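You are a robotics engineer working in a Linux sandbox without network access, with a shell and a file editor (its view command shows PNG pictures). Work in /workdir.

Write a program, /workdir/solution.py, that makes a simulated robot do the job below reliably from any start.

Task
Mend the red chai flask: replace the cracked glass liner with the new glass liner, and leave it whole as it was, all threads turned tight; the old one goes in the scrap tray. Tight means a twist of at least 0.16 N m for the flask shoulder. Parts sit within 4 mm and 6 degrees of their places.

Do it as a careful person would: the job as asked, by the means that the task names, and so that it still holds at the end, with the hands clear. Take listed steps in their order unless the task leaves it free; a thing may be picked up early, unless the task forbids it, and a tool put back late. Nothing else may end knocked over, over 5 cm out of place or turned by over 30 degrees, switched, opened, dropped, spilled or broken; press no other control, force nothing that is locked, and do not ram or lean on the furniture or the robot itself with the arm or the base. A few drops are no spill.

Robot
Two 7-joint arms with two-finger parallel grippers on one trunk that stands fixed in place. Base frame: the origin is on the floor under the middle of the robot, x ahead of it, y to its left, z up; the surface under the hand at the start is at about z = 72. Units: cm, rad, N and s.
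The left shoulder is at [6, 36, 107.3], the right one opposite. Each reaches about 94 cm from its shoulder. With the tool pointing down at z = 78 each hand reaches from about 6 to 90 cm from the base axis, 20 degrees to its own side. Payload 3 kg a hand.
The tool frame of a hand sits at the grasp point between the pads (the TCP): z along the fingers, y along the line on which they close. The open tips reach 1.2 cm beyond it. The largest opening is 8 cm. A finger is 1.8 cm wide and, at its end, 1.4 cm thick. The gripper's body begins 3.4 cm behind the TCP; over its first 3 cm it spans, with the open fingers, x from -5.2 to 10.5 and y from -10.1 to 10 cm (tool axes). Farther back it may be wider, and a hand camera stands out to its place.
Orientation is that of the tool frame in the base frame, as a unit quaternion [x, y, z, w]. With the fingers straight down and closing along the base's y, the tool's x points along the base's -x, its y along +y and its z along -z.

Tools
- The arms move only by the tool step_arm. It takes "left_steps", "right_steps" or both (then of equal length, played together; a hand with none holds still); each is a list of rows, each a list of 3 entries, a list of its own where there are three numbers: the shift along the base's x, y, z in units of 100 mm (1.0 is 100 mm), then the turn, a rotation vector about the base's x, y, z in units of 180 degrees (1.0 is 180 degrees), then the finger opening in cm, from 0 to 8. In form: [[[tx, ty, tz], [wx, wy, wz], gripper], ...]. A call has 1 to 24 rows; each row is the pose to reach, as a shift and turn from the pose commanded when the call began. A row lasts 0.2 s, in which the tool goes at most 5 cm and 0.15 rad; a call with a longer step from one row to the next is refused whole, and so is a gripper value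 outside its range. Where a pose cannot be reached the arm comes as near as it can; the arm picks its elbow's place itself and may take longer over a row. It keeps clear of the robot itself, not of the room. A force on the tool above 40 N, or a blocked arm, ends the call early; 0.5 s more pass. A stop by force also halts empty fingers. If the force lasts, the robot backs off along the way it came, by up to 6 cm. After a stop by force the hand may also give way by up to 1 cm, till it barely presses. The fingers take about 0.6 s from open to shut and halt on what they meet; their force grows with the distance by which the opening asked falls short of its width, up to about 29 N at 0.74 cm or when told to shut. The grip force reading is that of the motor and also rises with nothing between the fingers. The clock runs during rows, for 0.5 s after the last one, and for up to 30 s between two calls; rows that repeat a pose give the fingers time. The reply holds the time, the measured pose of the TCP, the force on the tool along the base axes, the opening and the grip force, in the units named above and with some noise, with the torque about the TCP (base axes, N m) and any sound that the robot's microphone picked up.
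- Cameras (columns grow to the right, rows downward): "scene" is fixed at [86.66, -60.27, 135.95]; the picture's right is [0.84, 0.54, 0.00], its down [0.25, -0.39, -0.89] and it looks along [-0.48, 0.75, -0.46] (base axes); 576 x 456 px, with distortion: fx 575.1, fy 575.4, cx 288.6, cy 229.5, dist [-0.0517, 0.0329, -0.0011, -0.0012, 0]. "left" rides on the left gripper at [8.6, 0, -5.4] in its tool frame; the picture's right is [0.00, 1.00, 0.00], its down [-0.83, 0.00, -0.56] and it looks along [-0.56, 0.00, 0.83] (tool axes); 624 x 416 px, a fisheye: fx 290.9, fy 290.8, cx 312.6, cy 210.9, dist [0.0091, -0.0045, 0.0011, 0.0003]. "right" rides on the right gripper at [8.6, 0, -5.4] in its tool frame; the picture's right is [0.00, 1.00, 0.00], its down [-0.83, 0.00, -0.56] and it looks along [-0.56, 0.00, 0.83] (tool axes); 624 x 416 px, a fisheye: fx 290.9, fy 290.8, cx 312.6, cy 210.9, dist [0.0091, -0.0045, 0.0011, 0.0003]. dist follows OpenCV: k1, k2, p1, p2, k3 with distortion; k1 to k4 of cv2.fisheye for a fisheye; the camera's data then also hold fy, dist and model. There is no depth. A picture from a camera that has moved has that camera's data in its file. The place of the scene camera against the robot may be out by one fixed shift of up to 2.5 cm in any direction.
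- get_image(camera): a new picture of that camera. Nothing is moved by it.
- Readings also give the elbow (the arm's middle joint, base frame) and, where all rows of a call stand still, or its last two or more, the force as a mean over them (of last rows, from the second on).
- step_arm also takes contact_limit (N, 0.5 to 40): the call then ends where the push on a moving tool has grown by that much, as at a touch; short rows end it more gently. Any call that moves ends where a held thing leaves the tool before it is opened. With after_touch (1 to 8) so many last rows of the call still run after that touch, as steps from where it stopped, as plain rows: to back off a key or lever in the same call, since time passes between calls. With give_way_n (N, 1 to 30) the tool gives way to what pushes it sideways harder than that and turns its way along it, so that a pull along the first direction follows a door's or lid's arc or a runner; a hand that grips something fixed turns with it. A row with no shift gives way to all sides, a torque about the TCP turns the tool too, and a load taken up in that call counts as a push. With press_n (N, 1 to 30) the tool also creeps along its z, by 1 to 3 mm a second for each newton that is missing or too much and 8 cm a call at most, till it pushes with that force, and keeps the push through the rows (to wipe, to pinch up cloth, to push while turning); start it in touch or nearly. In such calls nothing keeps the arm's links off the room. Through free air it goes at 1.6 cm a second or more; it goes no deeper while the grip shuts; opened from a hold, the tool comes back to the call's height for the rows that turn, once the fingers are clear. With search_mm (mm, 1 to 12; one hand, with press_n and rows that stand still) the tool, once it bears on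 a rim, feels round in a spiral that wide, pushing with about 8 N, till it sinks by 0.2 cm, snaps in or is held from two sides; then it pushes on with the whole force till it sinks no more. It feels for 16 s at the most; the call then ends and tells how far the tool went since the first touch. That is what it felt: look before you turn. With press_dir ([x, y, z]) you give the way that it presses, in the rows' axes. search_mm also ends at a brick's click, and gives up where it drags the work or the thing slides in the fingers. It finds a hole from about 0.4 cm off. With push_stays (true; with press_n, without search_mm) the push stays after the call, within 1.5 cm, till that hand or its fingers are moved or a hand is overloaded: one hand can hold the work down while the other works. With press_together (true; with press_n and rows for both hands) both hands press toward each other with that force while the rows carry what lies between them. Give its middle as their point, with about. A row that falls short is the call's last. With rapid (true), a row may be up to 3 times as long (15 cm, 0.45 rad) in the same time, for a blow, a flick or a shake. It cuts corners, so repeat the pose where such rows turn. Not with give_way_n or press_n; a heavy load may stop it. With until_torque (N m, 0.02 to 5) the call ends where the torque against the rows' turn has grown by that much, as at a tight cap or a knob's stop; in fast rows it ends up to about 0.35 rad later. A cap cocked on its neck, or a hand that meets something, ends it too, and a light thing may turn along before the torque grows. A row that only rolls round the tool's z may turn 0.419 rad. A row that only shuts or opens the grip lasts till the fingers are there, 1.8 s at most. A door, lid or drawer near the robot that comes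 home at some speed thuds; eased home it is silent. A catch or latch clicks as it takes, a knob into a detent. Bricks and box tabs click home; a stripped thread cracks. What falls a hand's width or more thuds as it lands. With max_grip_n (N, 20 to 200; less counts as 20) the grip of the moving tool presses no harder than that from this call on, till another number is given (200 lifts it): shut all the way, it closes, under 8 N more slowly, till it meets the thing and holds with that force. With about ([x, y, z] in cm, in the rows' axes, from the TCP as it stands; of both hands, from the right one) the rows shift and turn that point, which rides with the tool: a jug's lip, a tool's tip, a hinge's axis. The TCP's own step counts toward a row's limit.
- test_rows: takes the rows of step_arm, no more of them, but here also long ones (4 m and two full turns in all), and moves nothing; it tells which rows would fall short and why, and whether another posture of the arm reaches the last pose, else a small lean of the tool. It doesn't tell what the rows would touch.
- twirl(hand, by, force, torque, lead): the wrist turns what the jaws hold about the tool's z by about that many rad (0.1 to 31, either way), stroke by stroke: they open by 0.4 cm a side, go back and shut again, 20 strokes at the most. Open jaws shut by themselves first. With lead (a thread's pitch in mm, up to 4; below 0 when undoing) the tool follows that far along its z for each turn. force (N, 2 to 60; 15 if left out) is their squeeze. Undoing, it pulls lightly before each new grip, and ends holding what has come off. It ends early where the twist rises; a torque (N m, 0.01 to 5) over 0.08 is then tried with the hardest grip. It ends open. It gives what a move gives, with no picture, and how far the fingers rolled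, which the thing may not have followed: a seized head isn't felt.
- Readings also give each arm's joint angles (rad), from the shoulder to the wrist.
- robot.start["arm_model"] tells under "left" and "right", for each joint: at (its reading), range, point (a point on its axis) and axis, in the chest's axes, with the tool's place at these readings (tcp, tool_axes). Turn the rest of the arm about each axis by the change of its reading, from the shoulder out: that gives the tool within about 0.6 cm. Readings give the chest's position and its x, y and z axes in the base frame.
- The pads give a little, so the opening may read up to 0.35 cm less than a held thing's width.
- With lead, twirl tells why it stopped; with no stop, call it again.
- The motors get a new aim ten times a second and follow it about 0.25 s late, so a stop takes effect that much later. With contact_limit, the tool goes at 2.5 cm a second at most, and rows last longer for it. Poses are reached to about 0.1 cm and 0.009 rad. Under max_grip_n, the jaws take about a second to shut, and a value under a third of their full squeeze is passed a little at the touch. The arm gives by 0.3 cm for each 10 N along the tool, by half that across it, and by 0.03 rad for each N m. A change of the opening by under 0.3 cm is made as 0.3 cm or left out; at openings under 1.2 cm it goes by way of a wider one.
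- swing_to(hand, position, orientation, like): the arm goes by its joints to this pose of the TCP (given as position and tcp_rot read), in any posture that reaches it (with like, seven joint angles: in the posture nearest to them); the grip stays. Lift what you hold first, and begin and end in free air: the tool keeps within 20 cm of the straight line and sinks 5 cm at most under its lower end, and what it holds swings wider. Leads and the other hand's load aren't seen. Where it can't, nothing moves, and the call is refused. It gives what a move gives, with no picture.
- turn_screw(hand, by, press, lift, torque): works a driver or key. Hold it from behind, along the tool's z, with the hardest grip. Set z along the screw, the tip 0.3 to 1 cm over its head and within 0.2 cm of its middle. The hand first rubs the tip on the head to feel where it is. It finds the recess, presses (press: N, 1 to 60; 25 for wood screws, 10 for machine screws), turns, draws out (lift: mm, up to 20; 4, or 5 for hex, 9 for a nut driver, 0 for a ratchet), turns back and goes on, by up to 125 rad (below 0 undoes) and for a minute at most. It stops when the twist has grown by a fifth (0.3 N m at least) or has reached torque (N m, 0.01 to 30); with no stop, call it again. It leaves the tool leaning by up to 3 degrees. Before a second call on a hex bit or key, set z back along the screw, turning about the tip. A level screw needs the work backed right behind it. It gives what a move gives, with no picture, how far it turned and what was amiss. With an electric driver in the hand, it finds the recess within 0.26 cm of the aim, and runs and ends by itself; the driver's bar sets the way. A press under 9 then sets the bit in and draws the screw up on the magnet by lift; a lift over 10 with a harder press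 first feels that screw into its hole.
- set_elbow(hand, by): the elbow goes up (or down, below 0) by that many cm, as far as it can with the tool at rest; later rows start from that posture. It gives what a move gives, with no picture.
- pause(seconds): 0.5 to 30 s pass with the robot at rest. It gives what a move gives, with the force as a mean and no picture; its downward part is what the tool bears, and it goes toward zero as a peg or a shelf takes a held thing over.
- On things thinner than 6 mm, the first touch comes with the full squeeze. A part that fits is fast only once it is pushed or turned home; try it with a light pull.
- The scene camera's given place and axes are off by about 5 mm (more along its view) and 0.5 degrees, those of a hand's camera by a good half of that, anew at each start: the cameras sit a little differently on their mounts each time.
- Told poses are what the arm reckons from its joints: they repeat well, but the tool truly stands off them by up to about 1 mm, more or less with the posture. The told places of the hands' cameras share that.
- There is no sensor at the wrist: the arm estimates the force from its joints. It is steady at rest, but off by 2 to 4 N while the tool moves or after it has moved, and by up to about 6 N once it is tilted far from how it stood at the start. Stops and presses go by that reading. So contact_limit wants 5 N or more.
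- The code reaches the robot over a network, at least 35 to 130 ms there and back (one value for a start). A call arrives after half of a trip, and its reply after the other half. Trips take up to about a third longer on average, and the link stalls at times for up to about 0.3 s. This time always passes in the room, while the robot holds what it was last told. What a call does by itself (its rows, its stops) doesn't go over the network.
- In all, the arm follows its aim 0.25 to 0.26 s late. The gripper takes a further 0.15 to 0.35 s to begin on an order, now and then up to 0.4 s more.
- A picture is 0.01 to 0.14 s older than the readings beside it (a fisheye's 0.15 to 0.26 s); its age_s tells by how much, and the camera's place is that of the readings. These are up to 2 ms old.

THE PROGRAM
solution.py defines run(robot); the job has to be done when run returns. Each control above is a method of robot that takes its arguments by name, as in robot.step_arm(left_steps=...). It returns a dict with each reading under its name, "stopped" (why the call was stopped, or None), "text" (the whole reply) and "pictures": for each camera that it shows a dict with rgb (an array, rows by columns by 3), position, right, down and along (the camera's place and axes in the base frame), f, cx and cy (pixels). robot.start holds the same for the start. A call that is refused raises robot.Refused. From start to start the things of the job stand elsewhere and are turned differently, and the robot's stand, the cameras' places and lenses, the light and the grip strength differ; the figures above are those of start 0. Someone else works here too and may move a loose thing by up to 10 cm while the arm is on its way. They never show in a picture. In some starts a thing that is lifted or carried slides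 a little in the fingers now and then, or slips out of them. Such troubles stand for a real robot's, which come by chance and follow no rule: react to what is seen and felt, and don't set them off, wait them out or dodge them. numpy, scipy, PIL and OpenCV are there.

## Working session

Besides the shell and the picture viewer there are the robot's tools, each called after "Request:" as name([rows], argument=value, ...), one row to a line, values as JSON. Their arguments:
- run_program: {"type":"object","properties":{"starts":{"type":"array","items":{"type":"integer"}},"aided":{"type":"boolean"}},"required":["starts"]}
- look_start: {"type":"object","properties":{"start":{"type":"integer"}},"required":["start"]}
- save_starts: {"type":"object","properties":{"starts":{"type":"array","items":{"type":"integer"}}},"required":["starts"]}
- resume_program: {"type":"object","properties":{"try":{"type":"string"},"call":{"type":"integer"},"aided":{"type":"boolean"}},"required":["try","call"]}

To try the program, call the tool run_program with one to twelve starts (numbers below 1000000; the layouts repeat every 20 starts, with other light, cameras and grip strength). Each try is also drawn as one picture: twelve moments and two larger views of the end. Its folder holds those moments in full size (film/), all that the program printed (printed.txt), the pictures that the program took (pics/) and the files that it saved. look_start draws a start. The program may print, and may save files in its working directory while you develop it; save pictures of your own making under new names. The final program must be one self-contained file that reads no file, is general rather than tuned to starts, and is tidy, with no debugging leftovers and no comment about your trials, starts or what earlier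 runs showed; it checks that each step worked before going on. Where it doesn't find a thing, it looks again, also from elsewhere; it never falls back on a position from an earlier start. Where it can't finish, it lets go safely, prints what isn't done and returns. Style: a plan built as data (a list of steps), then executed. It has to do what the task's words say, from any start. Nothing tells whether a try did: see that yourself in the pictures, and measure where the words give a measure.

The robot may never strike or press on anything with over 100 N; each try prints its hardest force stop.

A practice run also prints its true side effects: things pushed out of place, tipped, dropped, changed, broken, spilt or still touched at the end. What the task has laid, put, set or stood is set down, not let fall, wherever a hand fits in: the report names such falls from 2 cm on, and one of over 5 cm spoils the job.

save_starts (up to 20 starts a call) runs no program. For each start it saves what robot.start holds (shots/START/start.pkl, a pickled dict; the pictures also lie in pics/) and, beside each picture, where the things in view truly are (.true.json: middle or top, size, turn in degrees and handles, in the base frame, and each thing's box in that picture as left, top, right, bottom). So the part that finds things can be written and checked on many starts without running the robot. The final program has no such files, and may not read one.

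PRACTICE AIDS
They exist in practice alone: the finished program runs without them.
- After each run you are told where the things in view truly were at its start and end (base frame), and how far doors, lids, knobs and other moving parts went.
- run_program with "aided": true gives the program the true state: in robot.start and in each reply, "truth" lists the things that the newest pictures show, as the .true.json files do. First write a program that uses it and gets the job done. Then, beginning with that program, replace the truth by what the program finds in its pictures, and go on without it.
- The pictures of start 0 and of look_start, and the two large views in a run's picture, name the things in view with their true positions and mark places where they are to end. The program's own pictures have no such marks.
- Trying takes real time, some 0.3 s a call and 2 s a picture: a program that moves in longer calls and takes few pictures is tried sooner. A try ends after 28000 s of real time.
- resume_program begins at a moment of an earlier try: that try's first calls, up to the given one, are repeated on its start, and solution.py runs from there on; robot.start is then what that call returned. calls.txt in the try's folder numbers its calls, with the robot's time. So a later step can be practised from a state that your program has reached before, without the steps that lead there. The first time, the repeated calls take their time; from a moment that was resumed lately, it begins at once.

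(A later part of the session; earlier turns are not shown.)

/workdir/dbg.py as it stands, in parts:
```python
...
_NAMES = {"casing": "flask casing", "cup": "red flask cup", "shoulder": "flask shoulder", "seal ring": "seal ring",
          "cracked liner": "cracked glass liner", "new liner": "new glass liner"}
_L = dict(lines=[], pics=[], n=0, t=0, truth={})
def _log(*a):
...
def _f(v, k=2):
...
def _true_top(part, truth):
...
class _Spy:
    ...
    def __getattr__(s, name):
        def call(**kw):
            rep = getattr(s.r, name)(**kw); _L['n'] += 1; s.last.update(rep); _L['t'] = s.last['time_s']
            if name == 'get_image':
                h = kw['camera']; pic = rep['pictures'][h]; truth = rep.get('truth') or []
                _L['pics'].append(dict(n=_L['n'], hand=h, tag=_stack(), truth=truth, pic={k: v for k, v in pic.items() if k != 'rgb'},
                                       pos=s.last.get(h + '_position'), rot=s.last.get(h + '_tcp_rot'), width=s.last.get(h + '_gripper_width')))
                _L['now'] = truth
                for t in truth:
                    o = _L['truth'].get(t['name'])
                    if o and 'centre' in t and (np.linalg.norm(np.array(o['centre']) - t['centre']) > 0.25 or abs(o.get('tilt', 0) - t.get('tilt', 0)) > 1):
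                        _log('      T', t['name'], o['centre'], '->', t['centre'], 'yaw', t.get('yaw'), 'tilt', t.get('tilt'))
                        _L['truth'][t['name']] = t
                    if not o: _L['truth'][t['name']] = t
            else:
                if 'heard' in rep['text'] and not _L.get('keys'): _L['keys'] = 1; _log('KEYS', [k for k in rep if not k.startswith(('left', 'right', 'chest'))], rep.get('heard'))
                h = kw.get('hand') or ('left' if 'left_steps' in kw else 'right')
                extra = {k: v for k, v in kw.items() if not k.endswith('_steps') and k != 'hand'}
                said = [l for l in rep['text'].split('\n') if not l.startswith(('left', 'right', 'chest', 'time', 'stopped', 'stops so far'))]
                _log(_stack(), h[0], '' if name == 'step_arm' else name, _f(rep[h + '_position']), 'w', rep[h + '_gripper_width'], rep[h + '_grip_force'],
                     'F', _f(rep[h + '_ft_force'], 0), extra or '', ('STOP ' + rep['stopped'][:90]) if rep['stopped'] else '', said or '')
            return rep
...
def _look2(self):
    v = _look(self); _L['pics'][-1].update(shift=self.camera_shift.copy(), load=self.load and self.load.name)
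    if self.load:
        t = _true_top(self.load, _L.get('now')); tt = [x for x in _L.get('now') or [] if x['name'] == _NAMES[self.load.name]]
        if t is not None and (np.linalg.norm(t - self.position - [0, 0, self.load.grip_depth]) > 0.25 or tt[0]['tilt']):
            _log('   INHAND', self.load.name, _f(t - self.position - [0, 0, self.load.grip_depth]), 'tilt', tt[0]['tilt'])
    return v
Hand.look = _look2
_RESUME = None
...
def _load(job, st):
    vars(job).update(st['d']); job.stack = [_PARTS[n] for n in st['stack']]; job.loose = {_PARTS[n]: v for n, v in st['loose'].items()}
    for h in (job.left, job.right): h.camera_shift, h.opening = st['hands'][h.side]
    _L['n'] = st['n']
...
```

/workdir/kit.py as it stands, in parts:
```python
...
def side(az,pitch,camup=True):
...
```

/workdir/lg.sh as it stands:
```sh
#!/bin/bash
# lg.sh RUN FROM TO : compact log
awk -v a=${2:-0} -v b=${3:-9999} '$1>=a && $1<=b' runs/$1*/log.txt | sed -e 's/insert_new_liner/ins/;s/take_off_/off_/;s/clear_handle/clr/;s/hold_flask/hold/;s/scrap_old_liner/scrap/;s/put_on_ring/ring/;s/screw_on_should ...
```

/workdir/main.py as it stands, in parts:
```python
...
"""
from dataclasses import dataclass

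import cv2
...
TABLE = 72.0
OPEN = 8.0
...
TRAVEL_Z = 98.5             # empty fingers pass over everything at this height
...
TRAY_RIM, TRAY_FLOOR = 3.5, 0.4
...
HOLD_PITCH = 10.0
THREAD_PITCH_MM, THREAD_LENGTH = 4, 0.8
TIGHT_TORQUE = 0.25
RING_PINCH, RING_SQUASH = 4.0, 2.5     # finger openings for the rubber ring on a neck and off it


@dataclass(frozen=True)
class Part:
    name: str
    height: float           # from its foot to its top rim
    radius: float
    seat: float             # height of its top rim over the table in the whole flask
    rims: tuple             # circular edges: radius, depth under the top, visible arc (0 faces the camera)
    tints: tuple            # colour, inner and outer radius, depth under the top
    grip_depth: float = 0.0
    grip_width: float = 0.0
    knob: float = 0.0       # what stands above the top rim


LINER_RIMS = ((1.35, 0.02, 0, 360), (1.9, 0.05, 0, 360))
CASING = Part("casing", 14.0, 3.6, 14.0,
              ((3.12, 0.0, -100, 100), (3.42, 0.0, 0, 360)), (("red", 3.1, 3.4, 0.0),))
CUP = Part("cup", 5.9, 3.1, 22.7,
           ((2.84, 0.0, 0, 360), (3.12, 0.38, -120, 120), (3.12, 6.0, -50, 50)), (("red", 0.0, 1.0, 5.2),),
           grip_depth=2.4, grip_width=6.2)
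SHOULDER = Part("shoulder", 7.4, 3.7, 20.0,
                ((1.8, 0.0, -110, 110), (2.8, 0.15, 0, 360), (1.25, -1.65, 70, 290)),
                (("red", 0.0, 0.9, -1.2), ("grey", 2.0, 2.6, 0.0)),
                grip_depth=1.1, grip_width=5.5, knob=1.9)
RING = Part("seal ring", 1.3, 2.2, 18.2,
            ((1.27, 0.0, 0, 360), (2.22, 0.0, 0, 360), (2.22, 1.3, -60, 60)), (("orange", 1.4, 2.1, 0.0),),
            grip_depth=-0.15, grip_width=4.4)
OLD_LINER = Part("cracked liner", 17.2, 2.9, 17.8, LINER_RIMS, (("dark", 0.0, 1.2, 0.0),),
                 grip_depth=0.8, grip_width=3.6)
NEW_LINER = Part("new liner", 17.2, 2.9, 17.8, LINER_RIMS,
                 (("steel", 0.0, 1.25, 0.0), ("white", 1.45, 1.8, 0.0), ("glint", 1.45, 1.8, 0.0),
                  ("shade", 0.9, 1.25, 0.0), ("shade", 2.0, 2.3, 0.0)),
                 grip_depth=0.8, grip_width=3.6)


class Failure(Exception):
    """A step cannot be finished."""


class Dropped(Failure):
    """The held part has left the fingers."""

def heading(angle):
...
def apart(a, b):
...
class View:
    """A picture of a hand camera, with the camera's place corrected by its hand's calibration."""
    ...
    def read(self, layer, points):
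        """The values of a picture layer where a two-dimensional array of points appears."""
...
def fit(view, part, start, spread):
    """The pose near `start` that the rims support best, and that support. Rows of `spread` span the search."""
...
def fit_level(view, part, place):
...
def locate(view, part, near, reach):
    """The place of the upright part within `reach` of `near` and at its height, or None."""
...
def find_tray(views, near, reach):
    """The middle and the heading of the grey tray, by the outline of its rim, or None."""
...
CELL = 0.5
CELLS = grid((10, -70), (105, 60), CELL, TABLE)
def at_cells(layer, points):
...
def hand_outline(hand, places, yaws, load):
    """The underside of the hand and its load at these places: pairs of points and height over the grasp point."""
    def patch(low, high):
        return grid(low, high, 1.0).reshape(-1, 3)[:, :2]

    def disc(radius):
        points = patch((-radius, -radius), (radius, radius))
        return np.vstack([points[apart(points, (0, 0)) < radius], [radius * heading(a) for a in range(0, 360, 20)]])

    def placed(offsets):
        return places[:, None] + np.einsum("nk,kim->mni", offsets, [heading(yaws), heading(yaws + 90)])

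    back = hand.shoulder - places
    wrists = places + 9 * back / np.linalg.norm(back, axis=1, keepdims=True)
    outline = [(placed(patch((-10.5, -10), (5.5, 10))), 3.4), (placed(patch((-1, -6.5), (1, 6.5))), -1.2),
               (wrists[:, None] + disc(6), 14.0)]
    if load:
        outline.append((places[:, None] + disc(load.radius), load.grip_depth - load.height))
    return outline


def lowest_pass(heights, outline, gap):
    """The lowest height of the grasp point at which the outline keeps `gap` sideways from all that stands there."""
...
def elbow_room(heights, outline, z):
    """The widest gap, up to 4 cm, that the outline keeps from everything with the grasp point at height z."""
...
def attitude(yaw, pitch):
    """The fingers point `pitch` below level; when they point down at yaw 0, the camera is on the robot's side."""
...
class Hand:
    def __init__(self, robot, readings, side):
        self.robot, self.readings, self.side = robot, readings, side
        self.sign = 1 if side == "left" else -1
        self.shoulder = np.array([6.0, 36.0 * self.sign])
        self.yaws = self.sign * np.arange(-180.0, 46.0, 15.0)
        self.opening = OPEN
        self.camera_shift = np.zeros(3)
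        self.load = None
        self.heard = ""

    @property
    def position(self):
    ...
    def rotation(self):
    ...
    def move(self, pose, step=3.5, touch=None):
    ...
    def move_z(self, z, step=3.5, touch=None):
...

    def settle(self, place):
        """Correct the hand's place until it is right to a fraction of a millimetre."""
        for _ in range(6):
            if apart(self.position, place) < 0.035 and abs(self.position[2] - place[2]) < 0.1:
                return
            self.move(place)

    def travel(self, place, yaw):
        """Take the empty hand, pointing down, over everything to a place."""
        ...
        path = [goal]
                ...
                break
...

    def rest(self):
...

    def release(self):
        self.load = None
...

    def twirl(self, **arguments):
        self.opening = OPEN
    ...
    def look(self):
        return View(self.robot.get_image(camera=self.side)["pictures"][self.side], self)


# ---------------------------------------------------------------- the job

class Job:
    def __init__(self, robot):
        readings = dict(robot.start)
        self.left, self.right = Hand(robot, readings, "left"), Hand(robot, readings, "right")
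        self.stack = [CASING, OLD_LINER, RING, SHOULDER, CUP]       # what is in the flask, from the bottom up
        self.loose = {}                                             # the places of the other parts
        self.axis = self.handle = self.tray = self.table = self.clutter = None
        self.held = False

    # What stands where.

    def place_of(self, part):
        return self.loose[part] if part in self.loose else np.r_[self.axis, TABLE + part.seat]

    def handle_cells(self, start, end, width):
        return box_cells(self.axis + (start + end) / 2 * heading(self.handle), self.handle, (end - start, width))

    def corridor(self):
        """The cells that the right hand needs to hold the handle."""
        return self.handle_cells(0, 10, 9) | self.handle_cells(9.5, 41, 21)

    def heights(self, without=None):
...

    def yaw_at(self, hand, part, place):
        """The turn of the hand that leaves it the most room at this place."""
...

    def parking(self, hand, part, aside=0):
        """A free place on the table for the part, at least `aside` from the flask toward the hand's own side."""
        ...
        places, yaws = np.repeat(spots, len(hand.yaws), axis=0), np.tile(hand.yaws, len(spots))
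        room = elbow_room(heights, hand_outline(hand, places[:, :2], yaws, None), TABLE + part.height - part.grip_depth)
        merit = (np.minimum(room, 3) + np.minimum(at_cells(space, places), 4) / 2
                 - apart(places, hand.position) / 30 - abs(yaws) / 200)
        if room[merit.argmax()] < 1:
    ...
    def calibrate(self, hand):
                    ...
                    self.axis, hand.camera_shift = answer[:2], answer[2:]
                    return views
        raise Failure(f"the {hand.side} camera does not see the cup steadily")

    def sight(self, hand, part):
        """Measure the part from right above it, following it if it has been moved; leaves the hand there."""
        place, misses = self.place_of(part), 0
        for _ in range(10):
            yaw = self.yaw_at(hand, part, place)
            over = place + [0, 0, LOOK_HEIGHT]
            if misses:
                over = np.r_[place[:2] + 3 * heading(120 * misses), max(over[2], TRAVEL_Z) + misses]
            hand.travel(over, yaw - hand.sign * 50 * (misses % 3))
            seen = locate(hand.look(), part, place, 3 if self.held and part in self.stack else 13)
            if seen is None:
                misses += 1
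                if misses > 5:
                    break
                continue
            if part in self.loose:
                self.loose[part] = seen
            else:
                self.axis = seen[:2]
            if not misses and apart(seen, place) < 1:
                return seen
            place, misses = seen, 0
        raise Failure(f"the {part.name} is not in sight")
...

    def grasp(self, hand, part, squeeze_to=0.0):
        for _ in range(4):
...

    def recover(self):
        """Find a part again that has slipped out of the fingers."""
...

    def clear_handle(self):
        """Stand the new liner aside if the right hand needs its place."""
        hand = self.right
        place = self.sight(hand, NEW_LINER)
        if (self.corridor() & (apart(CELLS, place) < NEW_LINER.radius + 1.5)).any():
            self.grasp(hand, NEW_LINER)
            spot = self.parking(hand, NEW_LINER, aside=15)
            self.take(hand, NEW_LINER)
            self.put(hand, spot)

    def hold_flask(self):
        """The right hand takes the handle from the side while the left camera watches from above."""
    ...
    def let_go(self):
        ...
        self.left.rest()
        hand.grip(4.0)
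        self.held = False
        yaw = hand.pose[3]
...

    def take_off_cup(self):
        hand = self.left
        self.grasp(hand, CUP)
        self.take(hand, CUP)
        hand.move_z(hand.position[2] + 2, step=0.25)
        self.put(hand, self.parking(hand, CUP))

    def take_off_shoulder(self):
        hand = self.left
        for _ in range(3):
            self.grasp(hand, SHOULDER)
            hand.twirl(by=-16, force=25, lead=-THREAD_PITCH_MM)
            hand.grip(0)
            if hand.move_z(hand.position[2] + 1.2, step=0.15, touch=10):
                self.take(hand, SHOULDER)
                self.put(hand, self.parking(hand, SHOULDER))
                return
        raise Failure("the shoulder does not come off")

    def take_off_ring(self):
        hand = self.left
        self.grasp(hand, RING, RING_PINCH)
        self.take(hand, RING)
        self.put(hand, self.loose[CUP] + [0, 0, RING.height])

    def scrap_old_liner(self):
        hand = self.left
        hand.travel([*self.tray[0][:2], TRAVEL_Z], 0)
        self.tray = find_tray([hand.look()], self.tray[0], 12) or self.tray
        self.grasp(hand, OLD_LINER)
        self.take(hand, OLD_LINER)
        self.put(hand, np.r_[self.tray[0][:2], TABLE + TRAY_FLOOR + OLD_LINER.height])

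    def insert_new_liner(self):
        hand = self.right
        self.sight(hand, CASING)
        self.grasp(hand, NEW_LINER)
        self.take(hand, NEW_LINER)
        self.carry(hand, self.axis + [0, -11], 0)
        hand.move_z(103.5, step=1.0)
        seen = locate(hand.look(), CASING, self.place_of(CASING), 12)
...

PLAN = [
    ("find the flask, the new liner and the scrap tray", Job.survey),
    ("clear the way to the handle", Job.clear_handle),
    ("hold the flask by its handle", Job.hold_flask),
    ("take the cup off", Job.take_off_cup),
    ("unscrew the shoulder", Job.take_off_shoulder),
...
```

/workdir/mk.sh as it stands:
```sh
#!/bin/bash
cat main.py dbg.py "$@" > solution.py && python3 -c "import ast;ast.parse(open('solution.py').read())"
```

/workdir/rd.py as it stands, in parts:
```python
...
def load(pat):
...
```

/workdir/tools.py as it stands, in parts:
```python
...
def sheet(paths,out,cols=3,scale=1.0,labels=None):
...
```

```bash
cd /workdir && cp main.py tmp/main_022.py && python3 - <<'E'
s=open('main.py').read()
def sub(a,b,new):
    global s
    i=s.index(a);j=s.index(b,i)
    s=s[:i]+new+s[j:]
def rep(a,b,n=1):
    global s
    assert s.count(a)>=1,a
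    s=s.replace(a,b)
rep('from dataclasses import dataclass\n','from contextlib import suppress\nfrom dataclasses import dataclass\n')
rep('RING_PINCH, RING_SQUASH = 4.0, 2.5     # finger openings for the rubber ring on a neck and off it\n','FINGERTIP = 1.2              # beyond the grasp point\n')
rep("THREAD_PITCH_MM, THREAD_LENGTH = 4, 0.8","THREAD_PITCH_MM, THREAD_LENGTH = 4, 0.78")
sub('@dataclass(frozen=True)\nclass Part','class Failure','''@dataclass(frozen=True)
class Grip:
    depth: float            # of the grasp point under the part's top rim
    width: float            # of what lies between the fingers
    squeeze: float          # the opening asked for, which holds firmly without crushing
    opening: float = OPEN   # of the fingers as they come and go
    side: float = 0.0       # of the grasp point off the part's axis, along the closing line


@dataclass(frozen=True)
class Part:
    name: str
    height: float           # from its foot to its top rim
    radius: float
    seat: float             # height of its top rim over the table in the whole flask
    rims: tuple             # circular edges: radius, depth under the top, visible arc (0 faces the camera)
    tints: tuple            # colour, inner and outer radius, depth under the top
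    grip: Grip = Grip(0.0, 0.0, 0.0)
    knob: float = 0.0       # what stands above the top rim


LINER_RIMS, NECK_GRIP = ((1.35, 0.02, 0, 360), (1.9, 0.05, 0, 360)), Grip(0.8, 3.7, 3.35)
CASING = Part("casing", 14.0, 3.6, 14.0,
              ((3.12, 0.0, -100, 100), (3.42, 0.0, 0, 360)), (("red", 3.1, 3.4, 0.0),))
CUP = Part("cup", 5.9, 3.1, 22.7,
           ((2.84, 0.0, 0, 360), (3.12, 0.38, -120, 120), (3.12, 6.0, -50, 50)), (("red", 0.0, 1.0, 5.2),),
           Grip(2.4, 6.2, 5.95))
SHOULDER = Part("shoulder", 7.4, 3.7, 20.0,
                ((1.8, 0.0, -110, 110), (2.8, 0.15, 0, 360), (1.25, -1.65, 70, 290)),
                (("red", 0.0, 0.9, -1.2), ("grey", 2.0, 2.6, 0.0)),
                Grip(1.1, 5.5, 5.25), knob=1.9)
RING = Part("seal ring", 1.3, 2.2, 18.2,
            ((1.27, 0.0, 0, 360), (2.22, 0.0, 0, 360), (2.22, 1.3, -60, 60)), (("orange", 1.4, 2.1, 0.0),),
            Grip(-0.15, 4.4, 4.1))
OLD_LINER = Part("cracked liner", 17.2, 2.9, 17.8, LINER_RIMS, (("dark", 0.0, 1.2, 0.0),), NECK_GRIP)
NEW_LINER = Part("new liner", 17.2, 2.9, 17.8, LINER_RIMS,
                 (("steel", 0.0, 1.25, 0.0), ("white", 1.45, 1.8, 0.0), ("glint", 1.45, 1.8, 0.0),
                  ("shade", 0.9, 1.25, 0.0), ("shade", 2.0, 2.3, 0.0)), NECK_GRIP)
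WALL_GRIP = Grip(-0.65, 1.3, 1.2, opening=1.9, side=1.62)     # off a neck, the soft ring stays round only in this grip


''')
rep('''        outline.append((places[:, None] + disc(load.radius), load.grip_depth - load.height))''',
'''        outline.append((places[:, None] + disc(load.radius + hand.held_by.side), -FINGERTIP + 0.5 - load.height))''')
rep('''        self.load = None
        self.heard = ""
''','''        self.load = self.held_by = self.first_seen = None
        self.heard = ""
''')
sub('    def settle(','    def travel(','')
sub('    def release(','    def twirl(','''    def release(self, opening=OPEN):
        self.load = None
        if self.width < opening - 0.3:
            self.grip(opening)

    @property
    def gripping(self):
        return self.readings[f"{self.side}_grip_force"] > 4 and self.width > 0.5

''')
rep('''        return View(self.robot.get_image(camera=self.side)["pictures"][self.side], self)
''','''        return View(self.robot.get_image(camera=self.side)["pictures"][self.side], self)

    def see_load(self):
        """The load's top and axis in the tool's axes, as the camera shows them, or None."""
        view, up = self.look(), self.rotation.apply([0, 0, -1])
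        start = np.r_[self.position + self.rotation.apply(self.held_by.top), up[:2] / up[2]]
        best, support = None, 0.35
        for slide in np.arange(0, self.held_by.depth + FINGERTIP, 0.6):
            pose, fitted = fit(view, self.load, start - np.r_[slide * up, 0, 0], np.diag([0.2, 0.2, 0.3, 0.04, 0.04]))
            if fitted > support:
                best, support = pose, fitted + 0.05
        if best is None:
            return None
        return self.rotation.inv().apply([best[:3] - self.position, np.r_[best[3:], 1] / np.hypot(np.hypot(*best[3:]), 1)])

    def pose_for(self, place, yaw):
        """The pose of the hand that stands its load upright at `place`, allowing for any slide in the fingers."""
        if not self.gripping:
            raise Dropped(f"the {self.load.name} is no longer in the fingers")
        top, pitch, seen = self.held_by.top, 90.0, self.see_load()
        if seen is not None and self.first_seen is not None:
            slide, lean = seen - self.first_seen
            if np.linalg.norm(slide) > 0.3 or abs(lean[0]) > 0.03:
                top, pitch = top + slide * [1, 0, 1], np.degrees(np.arccos(lean[0]))
        return np.r_[place - attitude(yaw, pitch).apply(top), yaw, pitch]
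''')
rep('''    side: float = 0.0       # of the grasp point off the part's axis, along the closing line
''','''    side: float = 0.0       # of the grasp point off the part's axis, along the closing line

    @property
    def top(self):
        """The middle of the part's top in the tool's axes."""
        return np.array([0.0, -self.side, -self.depth])
''')
sub('    def yaw_at(','    def parking(','''    def yaw_at(self, hand, part, place, grip):
        """The turn of the hand that leaves it the most room at this place."""
        if self.held and apart(place, self.axis) < 2:
            return self.handle + 90
        places = place[:2] + grip.side * heading(hand.yaws + 90).T
        heights = self.heights(without=part) * (apart(CELLS, place) > 4.2)
        room = elbow_room(heights, hand_outline(hand, places, hand.yaws, None), place[2] - grip.depth)
        return hand.yaws[np.argmax(np.minimum(room, 3) - abs(hand.yaws) / 200)]

''')
rep('''TABLE + part.height - part.grip_depth)
        merit = (np.minimum(room, 3) + np.minimum(at_cells(space, places), 4) / 2
''','''TABLE + part.height - part.grip.depth)
        inland = cv2.distanceTransform(self.table.astype(np.uint8), cv2.DIST_L2, 5) * CELL
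        merit = (np.minimum(room, 3) + np.minimum(at_cells(space, places), 3) / 2 + np.minimum(at_cells(inland, places), 16) / 4
''')
rep('''    def sight(self, hand, part):''','''    def sight(self, hand, part, grip=None):''')
rep('''            yaw = self.yaw_at(hand, part, place)
            over''','''            yaw = self.yaw_at(hand, part, place, grip or part.grip)
            over''')
sub('    def grasp(','    def recover(','''    def grasp(self, hand, part, grip=None):
        grip = grip or part.grip
        for _ in range(5):
            hand.release()
            place = self.sight(hand, part, grip)
            hand.move(place + [0, 0, part.knob + 3], step=2)
            seen, support = fit_level(hand.look(), part, place)
            if support > 0.37 and apart(seen, place) < 0.5:
                goal = place - hand.rotation.apply(grip.top)
                hand.opening = grip.opening
                hand.move([*goal[:2], place[2] + part.knob + 2.5], step=0.5)
                hand.move(goal + [0, 0, 1.0], step=0.5, touch=9)
                hand.move(goal, step=0.1, touch=6)
                if abs(hand.position[2] - goal[2]) < 0.25:
                    hand.grip(*np.minimum(grip.width + np.array([0.8, 0.4, 0]), grip.opening), grip.squeeze)
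                    if hand.gripping and hand.width < grip.width + 0.35:
                        hand.held_by = grip
                        return
                    hand.release(grip.opening)
            hand.move_z(place[2] + part.knob + 3, step=0.5)
        raise Failure(f"the {part.name} cannot be gripped")

    def take(self, hand, part):
        """From now on the gripped part is the hand's load."""
        hand.load = part
        if self.loose.pop(part, None) is None:
            self.stack.remove(part)
        hand.first_seen = hand.see_load()

    def fetch(self, hand, part, grip=None):
        self.grasp(hand, part, grip)
        self.take(hand, part)

    def carry(self, hand, place, yaw):
        """Take the load to above a place, as low as the things on the way allow even if it slides in the fingers."""
        start, share = hand.pose, np.linspace(0, 1, 50)
        end = place[:2] + hand.held_by.side * heading(yaw + 90)
        way, yaws = start[:2] + share[:, None] * (end - start[:2]), start[3] + share * (yaw - start[3])
        z = lowest_pass(self.heights(), hand_outline(hand, way, yaws, hand.load), 1.5).max()
        z = max(z, TABLE + FINGERTIP + 0.5 + hand.load.height, start[2])
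        if not (hand.move_z(z, step=1.0) and hand.move([*end, z, yaw], step=2.0)):
            raise Failure(f"the {hand.load.name} meets something on its way")

    def lower(self, hand, place, yaw):
        """Lower the load until it rests at the place; where it bears on a rim, try a little to the side."""
        pace = 0.25 if apart(place, self.axis) < 2 else 0.5
        for nudge in [np.zeros(2)] * 2 + [reach * heading(a) for reach in (0.25, 0.45) for a in range(0, 360, 90)]:
            goal = hand.pose_for(place + np.r_[nudge, 0], yaw)
            hand.move([*goal[:2], hand.position[2], *goal[3:]])
            if hand.move([*goal[:2], goal[2] + 1.3], step=pace, touch=9):
                hand.move([*goal[:2], goal[2] - 0.4], step=0.1, touch=7)
            if hand.position[2] < goal[2] + 0.35:
                return
            hand.move_z(hand.position[2] + 1.0, step=0.3)
        raise Failure(f"the {hand.load.name} does not go down to its place")

    def put(self, hand, place, seated=False):
        """Set the load down and see it stand there."""
        part, grip = hand.load, hand.held_by
        yaw = self.yaw_at(hand, part, place, grip)
        self.carry(hand, place, yaw)
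        self.lower(hand, place, yaw)
        if grip is RING.grip:
            hand.move_z(hand.position[2] + 0.15)        # or the opening fingertips would drag the cup
        let_go_at = hand.position + hand.rotation.apply(grip.top)
        hand.release(grip.opening + RELEASE if grip.side else OPEN)
        hand.move_z(place[2] + part.knob + 2.5, step=0.5)
        hand.opening = OPEN
        if seated:
            self.stack.append(part)
        else:
            self.loose[part] = place
        error = (self.sight(hand, part) - let_go_at)[:2] @ heading(yaw + 90)
        if abs(error) < 0.3 and not grip.side and abs(hand.pose[3] - yaw) < 5:
            hand.camera_shift[0] -= 0.4 * error

''')
rep('FINGERTIP = 1.2','RELEASE = 0.5\nFINGERTIP = 1.2')
sub('    def clear_handle(','    def hold_flask(','''    def clear_handle(self):
        """Stand the new liner aside if the right hand needs its place."""
        hand = self.right
        place = self.sight(hand, NEW_LINER)
        if (self.corridor() & (apart(CELLS, place) < NEW_LINER.radius + 1.5)).any():
            spot = self.parking(hand, NEW_LINER, aside=15)
            self.fetch(hand, NEW_LINER)
            self.put(hand, spot)

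''')
sub('    def take_off_cup(','PLAN = [','''    def take_off_cup(self):
        hand = self.left
        self.fetch(hand, CUP)
        if CUP not in self.loose and apart(hand.position, self.axis) < 2:
            hand.grip(0)
            clear = hand.position[2] + 1.5
            if not any(hand.move_z(clear, step=0.2) for _ in range(3)):
                raise Failure("the cup does not come off")
            hand.grip(CUP.grip.squeeze)
        self.put(hand, self.parking(hand, CUP))

    def take_off_shoulder(self):
        hand = self.left
        for _ in range(3):
            self.grasp(hand, SHOULDER)
            hand.twirl(by=-16, force=25, lead=-THREAD_PITCH_MM)
            hand.grip(SHOULDER.grip.squeeze)
            if hand.move_z(hand.position[2] + 1.2, step=0.15, touch=10):
                self.take(hand, SHOULDER)
                self.put(hand, self.parking(hand, SHOULDER))
                return
        raise Failure("the shoulder does not come off")

    def take_off_ring(self):
        self.fetch(self.left, RING)
        self.put(self.left, self.loose[CUP] + [0, 0, RING.height])

    def find_tray_again(self, hand):
        self.tray = find_tray([hand.look()], self.tray[0], 12) or self.tray
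        return np.r_[self.tray[0][:2], TABLE + TRAY_FLOOR + OLD_LINER.height]

    def scrap_old_liner(self):
        hand = self.left
        hand.travel([*self.tray[0][:2], TRAVEL_Z], 0)
        place = self.find_tray_again(hand)
        for _ in range(3):
            self.fetch(hand, OLD_LINER)
            self.carry(hand, place, self.yaw_at(hand, OLD_LINER, place, NECK_GRIP))
            self.put(hand, self.find_tray_again(hand))
            place = self.find_tray_again(hand)
            if apart(place, self.loose[OLD_LINER]) < 2:
                return
        raise Failure("the cracked liner is not in the scrap tray")

    def insert_new_liner(self):
        hand = self.right
        self.sight(hand, CASING)
        self.fetch(hand, NEW_LINER)
        self.carry(hand, self.axis + [0, -11], 0)
        hand.move_z(TABLE + CASING.seat + NEW_LINER.height + 1.7, step=1.0)
        seen = locate(hand.look(), CASING, self.place_of(CASING), 12)
        if seen is not None and apart(seen, self.axis) > 0.5:
            self.axis = seen[:2]
        self.put(hand, self.place_of(NEW_LINER), seated=True)

    def put_on_ring(self):
        hand = self.left
        self.sight(hand, NEW_LINER)
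        self.fetch(hand, RING, WALL_GRIP)
        self.put(hand, self.place_of(RING), seated=True)
        pose, support = fit(hand.look(), RING, self.place_of(RING), np.diag([0.25, 0.25, 0.15, 0.15, 0.15]))
        print("ring", np.round(pose[:3] - self.place_of(RING), 2), np.round(pose[3:], 2), round(support, 2))

    def screw_on_shoulder(self):
        hand = self.left
        self.sight(hand, CASING)
        self.fetch(hand, SHOULDER)
        self.put(hand, self.place_of(SHOULDER) + [0, 0, THREAD_LENGTH])
        self.grasp(hand, SHOULDER)
        del self.loose[SHOULDER]
        self.stack.append(SHOULDER)
        for by in (20, 8):
            stopped = hand.twirl(by=by, force=20, lead=THREAD_PITCH_MM, torque=TIGHT_TORQUE)
        if "torque" not in stopped:
            raise Failure("the shoulder does not get tight")
        hand.release()
        self.sight(hand, SHOULDER)

    def push_on_cup(self):
        hand = self.left
        self.fetch(hand, CUP)
        self.put(hand, self.place_of(CUP), seated=True)
        top = self.place_of(CUP) + [0, 0, FINGERTIP]
        hand.opening = 1.5
        hand.move(top + [0, 0, 1.2], step=1.0)
        hand.heard = ""
        for force in (8, 18, 27, 36):
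            hand.move([*top[:2], max(top[2] - 1.6, hand.position[2] - 2.2)], step=0.1, touch=force)
            if "snap" in hand.heard:
                break
        else:
            raise Failure("the cup does not snap on")
        hand.opening = OPEN
        self.sight(hand, CUP)

    def finish(self):
        self.right.rest()

    def give_up(self):
        pass


''')
rep('''        hand.grip(4.0)
        self.held = False''','''        hand.grip(4.0)
        self.held = False''')
open('main.py','w').write(s)
d=open('dbg.py').read()
i=d.index("    if self.load:\n        t = _true_top");j=d.index("Hand.look = _look2")
d=d[:i]+'''    return v
_call = Hand.call
def _call2(self, control, **kw):
    try:
        return _call(self, control, **kw)
    finally:
        if self.load and _SPY_LOAD:
            _L['extra'] = _L.get('extra', 0) + 1
            _look2(self); _L['pics'][-1]['spy'] = True
            t = _true_top(self.load, _L.get('now')); tt = [x for x in _L.get('now') or [] if x['name'] == _NAMES[self.load.name]]
            if t is not None:
                off = t - self.position - self.rotation.apply(self.held_by.top)
                if np.linalg.norm(off) > 0.3 or tt[0]['tilt'] > 1: _log('   INHAND', self.load.name, _f(off), 'tilt', tt[0]['tilt'])
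Hand.call = _call2
_SPY_LOAD = False
_pose_for = Hand.pose_for
def _pose_for2(self, place, yaw):
    g = _pose_for(self, place, yaw); t = _true_top(self.load, _L.get('now')); tt = [x for x in _L.get('now') or [] if x['name'] == _NAMES[self.load.name]]
    est = attitude(*g[3:]).inv().apply(place - g[:3]) - self.held_by.top
    off = None if t is None else self.rotation.inv().apply(t - self.position) - self.held_by.top
    if est.any() and np.linalg.norm(est) > 0.01 or g[4] != 90 or off is not None and (np.linalg.norm(off) > 0.3 or tt[0]['tilt'] > 1):
        _log('   INHAND', self.load.name, 'est', _f(est), 'pitch %.1f' % g[4], 'true', _f(off), 'tilt', tt and tt[0]['tilt'])
    return g
Hand.pose_for = _pose_for2
'''+d[j:]
d=d.replace("""                if 'heard' in rep['text'] and not _L.get('keys'): _L['keys'] = 1; _log('KEYS', [k for k in rep if not k.startswith(('left', 'right', 'chest'))], rep.get('heard'))
""","")
d=d.replace("for h in (job.left, job.right): h.camera_shift","if isinstance(job.tray, list): job.tray = tuple(job.tray)\n    for h in (job.left, job.right): h.camera_shift")
open('dbg.py','w').write(d)
E
cat > tmp/x1.py <<'E'
_RESUME=('/workdir/runs/020_start34', 170, 'own')
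def exp(job):
    global RELEASE
    for k,RELEASE in enumerate((0.5,0.0,0.9,0.5)):
        job.put_on_ring()
        t=[x for x in _L['now'] if x['name'] in('seal ring','new glass liner')]
        print(RELEASE,[(x['centre'],x['tilt']) for x in t])
        job.take_off_ring()
    job.put_on_ring();job.screw_on_shoulder();job.push_on_cup();job.let_go()
PLAN[:]=[('exp',exp)]
E
./mk.sh tmp/x1.py; grep -n "grip_depth\|grip_width\|\.miss" main.py
```

```text
(no output)
```

Request:
resume_program(try="020_start34", call=170, aided=true)

```text
start 34: the program ran to its end; ended at 483 s after 57 calls; force stops 0; side effects: cf casing is still touched; picture: runs/027_start34/film.png
truly, at the start (base frame, cm): new glass liner middle [59.2, -19.6, 80.6], turned -51.0 degrees; flask shoulder middle [54.5, 3.0, 88.3], turned -90.0 degrees; red flask cup middle [54.5, 3.0, 91.8], turned -90.0 degrees; scrap top [56.5, 19.2, 72.4], turned -80.0 degrees; scrap tray middle [56.5, 19.2, 73.7], turned -80.0 degrees; flask casing middle [54.5, 1.0, 79.0], turned -90.0 degrees
truly, at the end (base frame, cm): new glass liner middle [54.5, 2.9, 81.2], turned -50.0 degrees; seal ring middle [41.4, 6.3, 78.6], turned -92.0 degrees; flask stopper middle [80.5, 21.5, 79.6], turned 118.0 degrees; flask shoulder middle [80.5, 21.5, 75.7], turned 118.0 degrees; red flask cup middle [41.5, 6.5, 74.9], turned -91.0 degrees; cracked glass liner middle [56.2, 19.0, 81.0], turned -90.0 degrees; flask casing middle [54.4, 0.9, 79.0], turned -91.0 degrees; scrap tray middle [56.5, 19.2, 73.7], turned -80.0 degrees; ladle middle [81.0, 5.0, 76.4], turned 180.0 degrees; serving spoon middle [81.0, -5.0, 73.1], turned 180.0 degrees; kitchen scale middle [77.5, -20.5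, 72.9], turned -90.0 degrees; left table drawer middle [58.4, -26.7, 61.6], slid to 0.0 (shut 0.0, open 32.0)
truly, parts that move: kitchen scale tare button slides from 0 (shut) to 2 (open) mm: -0 at the start, -0 to -0 on the way, -0 at the end; left table drawer slides from 0 (shut) to 320 (open) mm: 0 at the start, 0 to 0 on the way, 0 at the end
Stopped, as the seal ring cannot be gripped. Not done: exp.
```

```bash
cd /workdir && ./lg.sh 027 175 230 150 | grep -v sight
```

```text
175 408.0 locate seal ring [41.41 6.42 79.20] err [-0.09 -0.08 -0.00] sup 0.86
176 409.7 ring/fetch/grasp l [41.41 6.40 82.22] w 7.97 0.0 F [1 1 -1] 
178 411.6 ring/fetch/grasp l [41.46 8.06 81.66] w 1.92 0.1 F [-1 -1 -2] 
179 412.8 ring/fetch/grasp l [41.40 8.10 80.86] w 1.92 0.1 F [-1 -0 -1] L9 
180 416.0 ring/fetch/grasp l [41.41 7.97 79.88] w 1.92 0.1 F [-1 1 -1] L6 
181 417.6 ring/fetch/grasp l [41.41 7.98 79.88] w 1.33 0.0 F [-0 1 -1] 
182 418.8 ring/fetch/grasp l [41.41 7.98 79.88] w 1.92 0.1 F [-0 1 -1] 
183 420.6 ring/fetch/grasp l [41.37 7.98 82.15] w 1.92 0.1 F [2 1 -4] 
184 422.2 ring/fetch/grasp l [41.37 7.97 82.15] w 7.94 0.1 F [2 1 -4] 
186 423.4 locate seal ring [41.34 6.35 79.20] err [-0.16 -0.05 -0.00] sup 0.92
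187 425.2 ring/fetch/grasp l [41.31 6.33 82.15] w 7.94 0.1 F [1 2 -1] 
189 427.1 ring/fetch/grasp l [41.36 7.99 81.74] w 1.92 0.1 F [0 -1 -2] 
190 428.3 ring/fetch/grasp l [41.32 8.00 80.85] w 1.92 0.1 F [0 2 -0] L9 
191 431.3 ring/fetch/grasp l [41.29 7.94 79.86] w 1.92 0.0 F [1 0 0] L6 
192 432.9 ring/fetch/grasp l [41.29 7.95 79.86] w 1.33 0.0 F [1 0 0] 
193 434.1 ring/fetch/grasp l [41.29 7.95 79.86] w 1.92 0.1 F [1 0 0] 
194 435.9 ring/fetch/grasp l [41.26 7.94 82.14] w 1.92 0.1 F [1 1 -2] 
195 437.5 ring/fetch/grasp l [41.26 7.93 82.14] w 8.0 0.2 F [1 0 -2] 
197 438.7 locate seal ring [41.33 6.35 79.20] err [-0.17 -0.05 -0.00] sup 0.89
198 440.4 ring/fetch/grasp l [41.31 6.37 82.21] w 8.0 0.0 F [1 2 -2] 
200 442.3 ring/fetch/grasp l [41.34 7.96 81.70] w 1.89 0.1 F [1 -0 -1] 
201 443.5 ring/fetch/grasp l [41.31 7.97 80.87] w 1.89 0.1 F [1 -1 0] L9 
202 446.5 ring/fetch/grasp l [41.31 7.99 79.82] w 1.89 0.1 F [0 0 -1] L6 
203 448.3 ring/fetch/grasp l [41.31 8.00 79.83] w 1.3 0.1 F [0 0 -1] 
204 449.7 ring/fetch/grasp l [41.31 8.00 79.83] w 1.89 0.1 F [0 0 -1] 
205 451.5 ring/fetch/grasp l [41.35 8.03 82.14] w 1.89 0.1 F [-0 2 -1] 
206 453.5 ring/fetch/grasp l [41.34 8.02 82.14] w 8.0 0.2 F [-0 2 -2] 
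208 454.7 locate seal ring [41.28 6.31 79.20] err [-0.22 -0.09 -0.00] sup 0.93
209 456.4 ring/fetch/grasp l [41.29 6.34 82.17] w 8.0 0.0 F [2 2 -0] 
211 458.3 ring/fetch/grasp l [41.30 7.92 81.68] w 1.86 0.1 F [-1 1 -1] 
212 459.5 ring/fetch/grasp l [41.28 7.95 80.83] w 1.86 0.0 F [-1 0 -0] L9 
213 462.3 ring/fetch/grasp l [41.31 7.97 79.90] w 1.86 0.1 F [-0 0 1] L6 
214 464.4 ring/fetch/grasp l [41.31 7.98 79.90] w 1.27 0.0 F [-0 0 1] 
215 465.8 ring/fetch/grasp l [41.31 7.98 79.90] w 1.86 0.1 F [-0 0 1] 
216 467.6 ring/fetch/grasp l [41.29 7.95 82.17] w 1.86 0.0 F [-0 1 -3] 
217 469.4 ring/fetch/grasp l [41.29 7.94 82.17] w 7.97 0.0 F [-0 0 -3] 
219 470.6 locate seal ring [41.28 6.34 79.20] err [-0.12 0.04 -0.00] sup 0.90
220 472.3 ring/fetch/grasp l [41.27 6.36 82.16] w 7.97 0.0 F [-1 2 -2] 
222 474.2 ring/fetch/grasp l [41.28 7.96 81.71] w 1.92 0.0 F [-0 -1 -2] 
223 475.4 ring/fetch/grasp l [41.26 7.97 80.88] w 1.92 0.0 F [0 0 -1] L9 
224 478.4 ring/fetch/grasp l [41.29 7.97 79.87] w 1.92 0.1 F [-1 1 -1] L6 
225 480.2 ring/fetch/grasp l [41.29 7.99 79.83] w 1.21 0.0 F [-0 1 -0] 
226 481.4 ring/fetch/grasp l [41.29 7.99 79.83] w 1.92 0.0 F [-0 1 -1] 
227 483.2 ring/fetch/grasp l [41.27 7.97 82.17] w 1.92 0.0 F [1 2 -4] 
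227 483.2 real time 113 cpu 3
```

```bash
cd /workdir && python3 - <<'E'
s=open('main.py').read()
s=s.replace("hand.grip(*np.minimum(grip.width + np.array([0.8, 0.4, 0]), grip.opening), grip.squeeze)","hand.grip(*(grip.squeeze + np.array([1.05, 0.7, 0.35, 0])))")
s=s.replace("WALL_GRIP = Grip(-0.65, 1.3, 1.2, opening=1.9, side=1.62)","WALL_GRIP = Grip(-0.65, 1.1, 0.85, opening=1.9, side=1.66)")
open('main.py','w').write(s)
E
./mk.sh tmp/x1.py
```

```text
(no output)
```

Request:
resume_program(try="020_start34", call=170, aided=true)

```text
start 34: the program ran to its end; ended at 585 s after 124 calls; force stops 0; side effects: cf casing is still touched; picture: runs/028_start34/film.png
truly, at the start (base frame, cm): new glass liner middle [59.2, -19.6, 80.6], turned -51.0 degrees; flask shoulder middle [54.5, 3.0, 88.3], turned -90.0 degrees; red flask cup middle [54.5, 3.0, 91.8], turned -90.0 degrees; scrap top [56.5, 19.2, 72.4], turned -80.0 degrees; scrap tray middle [56.5, 19.2, 73.7], turned -80.0 degrees; flask casing middle [54.5, 1.0, 79.0], turned -90.0 degrees
truly, at the end (base frame, cm): 
truly, parts that move: kitchen scale tare button slides from 0 (shut) to 2 (open) mm: -0 at the start, -0 to -0 on the way, -0 at the end; left table drawer slides from 0 (shut) to 320 (open) mm: 0 at the start, 0 to 0 on the way, 0 at the end
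ring [-0.16 -0.02  0.31] [-0.01  0.01] 0.82
0.5 [([54.4, 2.9, 81.2], 0), ([54.5, 2.9, 89.6], 0)]
ring [-0.12 -0.02  0.26] [-0.02 -0.02] 0.83
0.0 [([54.5, 2.9, 81.2], 0), ([54.4, 2.9, 89.6], 0)]
Stopped, as the seal ring is not in sight. Not done: exp.
```

```bash
cd /workdir && ./lg.sh 028 180 280 150 | grep -v -E "sight|L9 *$"
```

```text
180 415.8 ring/fetch/grasp l [41.30 8.11 79.91] w 1.92 0.0 F [0 1 -0] L6 
181 417.6 ring/fetch/grasp l [41.30 8.12 79.92] w 1.08 17.8 F [0 1 -0] 
183 421.3 ring/put/carry l [41.32 8.09 92.75] w 1.08 18.1 F [-0 1 -2] 
184 423.5 ring/put/carry l [54.44 4.52 92.77] w 1.08 17.5 F [-1 1 -3] 
185 423.5 T seal ring [41.5, 6.5, 78.6] -> [54.4, 2.9, 91.4] yaw -96.0 tilt 0
186 424.7 ring/put/lower l [54.42 4.53 92.79] w 1.08 17.1 F [-1 1 -3] 
188 430.2 ring/put/lower l [54.45 4.53 91.01] w 1.08 17.3 F [1 1 -0] L7 STOP r17 touch
189 431.4 ring/put l [54.45 4.52 91.01] w 2.39 0.0 F [1 0 -1] 
190 433.0 ring/put l [54.48 4.58 92.67] w 2.39 0.0 F [0 1 -3] 
192 434.7 T seal ring [54.4, 2.9, 91.4] -> [54.5, 2.9, 89.6] yaw -100.0 tilt 0
192 434.7 locate seal ring [54.34 2.88 90.20] err [-0.16 -0.02 0.00] sup 0.71
194 434.7 locate seal ring [54.34 2.88 90.20] err [-0.16 -0.02 0.00] sup 0.72
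195 436.9 off_ring/fetch/grasp l [54.34 2.93 93.20] w 8.0 0.0 F [1 0 -2] 
197 438.4 off_ring/fetch/grasp l [54.39 2.81 92.75] w 8.0 0.0 F [1 2 -2] 
199 442.6 off_ring/fetch/grasp l [54.37 2.86 90.38] w 8.0 0.0 F [2 0 -1] L6 
200 444.6 off_ring/fetch/grasp l [54.36 2.86 90.38] w 4.4 21.4 F [2 0 -1] 
202 446.5 off_ring/put/carry l [54.32 2.91 92.73] w 4.4 21.7 F [-1 0 -2] 
203 448.7 off_ring/put/carry l [41.50 6.44 92.86] w 4.4 22.1 F [1 0 -1] 
204 448.7 T seal ring [54.5, 2.9, 89.6] -> [41.6, 6.5, 92.0] yaw -99.0 tilt 0
205 450.1 off_ring/put/lower l [41.45 6.40 92.86] w 4.4 21.7 F [1 1 -0] 
208 460.9 off_ring/put/lower l [41.48 6.36 79.36] w 4.4 21.4 F [0 0 -1] L7 STOP r19 touch
209 462.0 off_ring/put l [41.45 6.43 79.49] w 4.4 21.3 F [1 -1 -1] 
210 463.4 off_ring/put l [41.45 6.43 79.49] w 8.0 0.2 F [1 -1 -1] 
211 465.2 off_ring/put l [41.40 6.46 81.73] w 8.0 0.1 F [-0 -1 -4] 
213 466.4 T seal ring [41.6, 6.5, 92.0] -> [41.5, 6.4, 78.6] yaw -98.0 tilt 0
213 466.4 locate seal ring [41.40 6.41 79.20] err [-0.10 0.01 -0.00] sup 0.90
217 471.0 locate new liner [54.38 2.85 89.80] err [-0.02 -0.05 -0.00] sup 0.74
221 475.5 locate seal ring [41.44 6.38 79.20] err [-0.06 -0.02 -0.00] sup 0.86
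222 477.2 ring/fetch/grasp l [41.44 6.37 82.20] w 8.0 0.1 F [-1 -1 -1] 
224 479.1 ring/fetch/grasp l [41.44 8.00 81.71] w 1.92 0.1 F [0 -1 -2] 
226 483.1 ring/fetch/grasp l [41.47 7.99 79.89] w 1.92 0.0 F [0 1 -2] L6 
227 484.7 ring/fetch/grasp l [41.47 8.00 79.89] w 1.08 17.6 F [0 1 -2] 
229 488.4 ring/put/carry l [41.51 8.04 92.77] w 1.08 17.3 F [1 1 -3] 
230 490.7 ring/put/carry l [54.37 4.50 92.79] w 1.08 17.3 F [-1 2 -1] 
231 490.7 T seal ring [41.5, 6.4, 78.6] -> [54.4, 2.9, 91.5] yaw -100.0 tilt 0
232 492.0 ring/put/lower l [54.43 4.54 92.81] w 1.08 17.5 F [-1 1 -2] 
234 497.5 ring/put/lower l [54.44 4.45 90.97] w 1.08 18.0 F [-0 2 -1] L7 STOP r18 touch
235 498.9 ring/put l [54.38 4.50 91.01] w 1.89 0.0 F [-0 1 -1] 
236 500.5 ring/put l [54.39 4.53 92.67] w 1.89 0.1 F [-0 0 -3] 
238 502.2 T seal ring [54.4, 2.9, 91.5] -> [54.4, 2.9, 89.6] yaw -101.0 tilt 0
238 502.2 locate seal ring [54.25 2.86 90.20] err [-0.15 -0.04 0.00] sup 0.70
240 502.2 locate seal ring [54.25 2.86 90.20] err [-0.15 -0.04 0.00] sup 0.69
241 504.4 off_ring/fetch/grasp l [54.29 2.91 93.27] w 8.0 0.0 F [-0 1 -2] 
243 505.9 off_ring/fetch/grasp l [54.23 2.86 92.62] w 8.0 0.0 F [0 2 -0] 
245 510.3 off_ring/fetch/grasp l [54.23 2.85 90.41] w 8.0 0.0 F [0 1 -1] L6 
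246 512.3 off_ring/fetch/grasp l [54.23 2.87 90.30] w 4.37 21.8 F [1 1 -1] 
248 514.1 off_ring/put/carry l [54.22 2.89 92.83] w 4.37 21.5 F [2 1 -3] 
249 516.3 off_ring/put/carry l [41.48 6.50 92.81] w 4.37 21.7 F [1 1 -1] 
250 516.3 T seal ring [54.4, 2.9, 89.6] -> [41.7, 6.5, 92.1] yaw -100.0 tilt 1
251 517.7 off_ring/put/lower l [41.45 6.40 92.80] w 4.37 21.1 F [2 1 -2] 
254 528.1 off_ring/put/lower l [41.48 6.41 79.33] w 4.37 21.5 F [-0 0 -0] L7 STOP r17 touch
255 529.1 off_ring/put l [41.47 6.40 79.41] w 4.37 21.8 F [-0 0 -1] 
256 530.5 off_ring/put l [41.48 6.42 79.46] w 7.97 0.0 F [0 -1 -1] 
257 532.3 off_ring/put l [41.45 6.44 81.73] w 7.97 0.1 F [1 0 -3] 
259 533.5 T seal ring [41.7, 6.5, 92.1] -> [41.7, 6.4, 78.6] yaw -100.0 tilt 0
259 533.5 locate seal ring [41.59 6.40 79.20] err [-0.11 0.00 -0.00] sup 0.87
263 538.1 locate new liner [54.43 2.87 89.80] err [-0.07 -0.03 -0.00] sup 0.73
267 542.7 locate seal ring [41.56 6.40 79.20] err [-0.14 -0.00 -0.00] sup 0.89
268 544.6 ring/fetch/grasp l [41.55 6.49 82.17] w 7.97 0.1 F [-0 0 1] 
270 546.5 ring/fetch/grasp l [41.59 8.03 81.71] w 1.95 0.0 F [1 -0 0] 
272 550.7 ring/fetch/grasp l [41.55 8.01 79.84] w 1.95 0.1 F [1 -1 -0] L6 
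273 552.5 ring/fetch/grasp l [41.54 8.01 79.84] w 1.08 17.7 F [1 -1 -0] 
275 556.2 ring/put/carry l [41.54 8.07 92.81] w 1.08 17.4 F [0 -0 -3] 
276 558.4 ring/put/carry l [54.46 4.56 92.73] w 1.08 17.7 F [-1 0 -1] 
277 558.4 T seal ring [41.7, 6.4, 78.6] -> [54.5, 3.0, 91.5] yaw -103.0 tilt 0
278 559.7 ring/put/lower l [54.52 4.49 92.72] w 1.08 17.4 F [-0 1 -1] 
280 565.4 ring/put/lower l [54.51 4.51 90.99] w 1.08 17.2 F [1 0 -1] L7 STOP r18 touch
```

```bash
cd /workdir && ./lg.sh 028 281 290 170; cat > t12.py <<'E'
from rd import *
from tools import sheet
a=[e for e in load('028') if 276<=e['n']<=287]
sheet([e['file'] for e in a][:3],'tmp/a.png',3,0.7)
E
python3 t12.py
```

```text
281 566.8 ring/put l [54.43 4.59 90.99] w 2.79 0.1 F [1 0 -2] 
282 568.4 ring/put l [54.42 4.59 92.69] w 2.79 0.0 F [-0 0 -4] 
283 570.0 ring/put/sight l [54.44 2.80 98.54] w 8.0 0.0 F [1 1 -1] 
284 570.0 T seal ring [54.5, 3.0, 91.5] -> [54.2, -5.0, 82.0] yaw 157.0 tilt 104
284 570.0 locate seal ring None err None sup 0.00
285 572.6 ring/put/sight l [52.94 5.50 99.43] w 8.0 0.1 F [1 -0 -3] 
286 572.6 locate seal ring None err None sup 0.00
287 575.3 ring/put/sight l [52.92 0.25 100.51] w 8.0 0.1 F [0 4 -2] 
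288 575.3 T seal ring [54.2, -5.0, 82.0] -> [56.1, -5.3, 74.2] yaw 41.0 tilt 100
288 575.3 locate seal ring None err None sup 0.00
289 579.3 ring/put/sight l [57.45 2.92 101.49] w 8.0 0.1 F [-2 0 -2] 
290 579.3 T seal ring [56.1, -5.3, 74.2] -> [56.4, -2.5, 72.6] yaw 54.0 tilt 180
290 579.3 locate seal ring None err None sup 0.00
```

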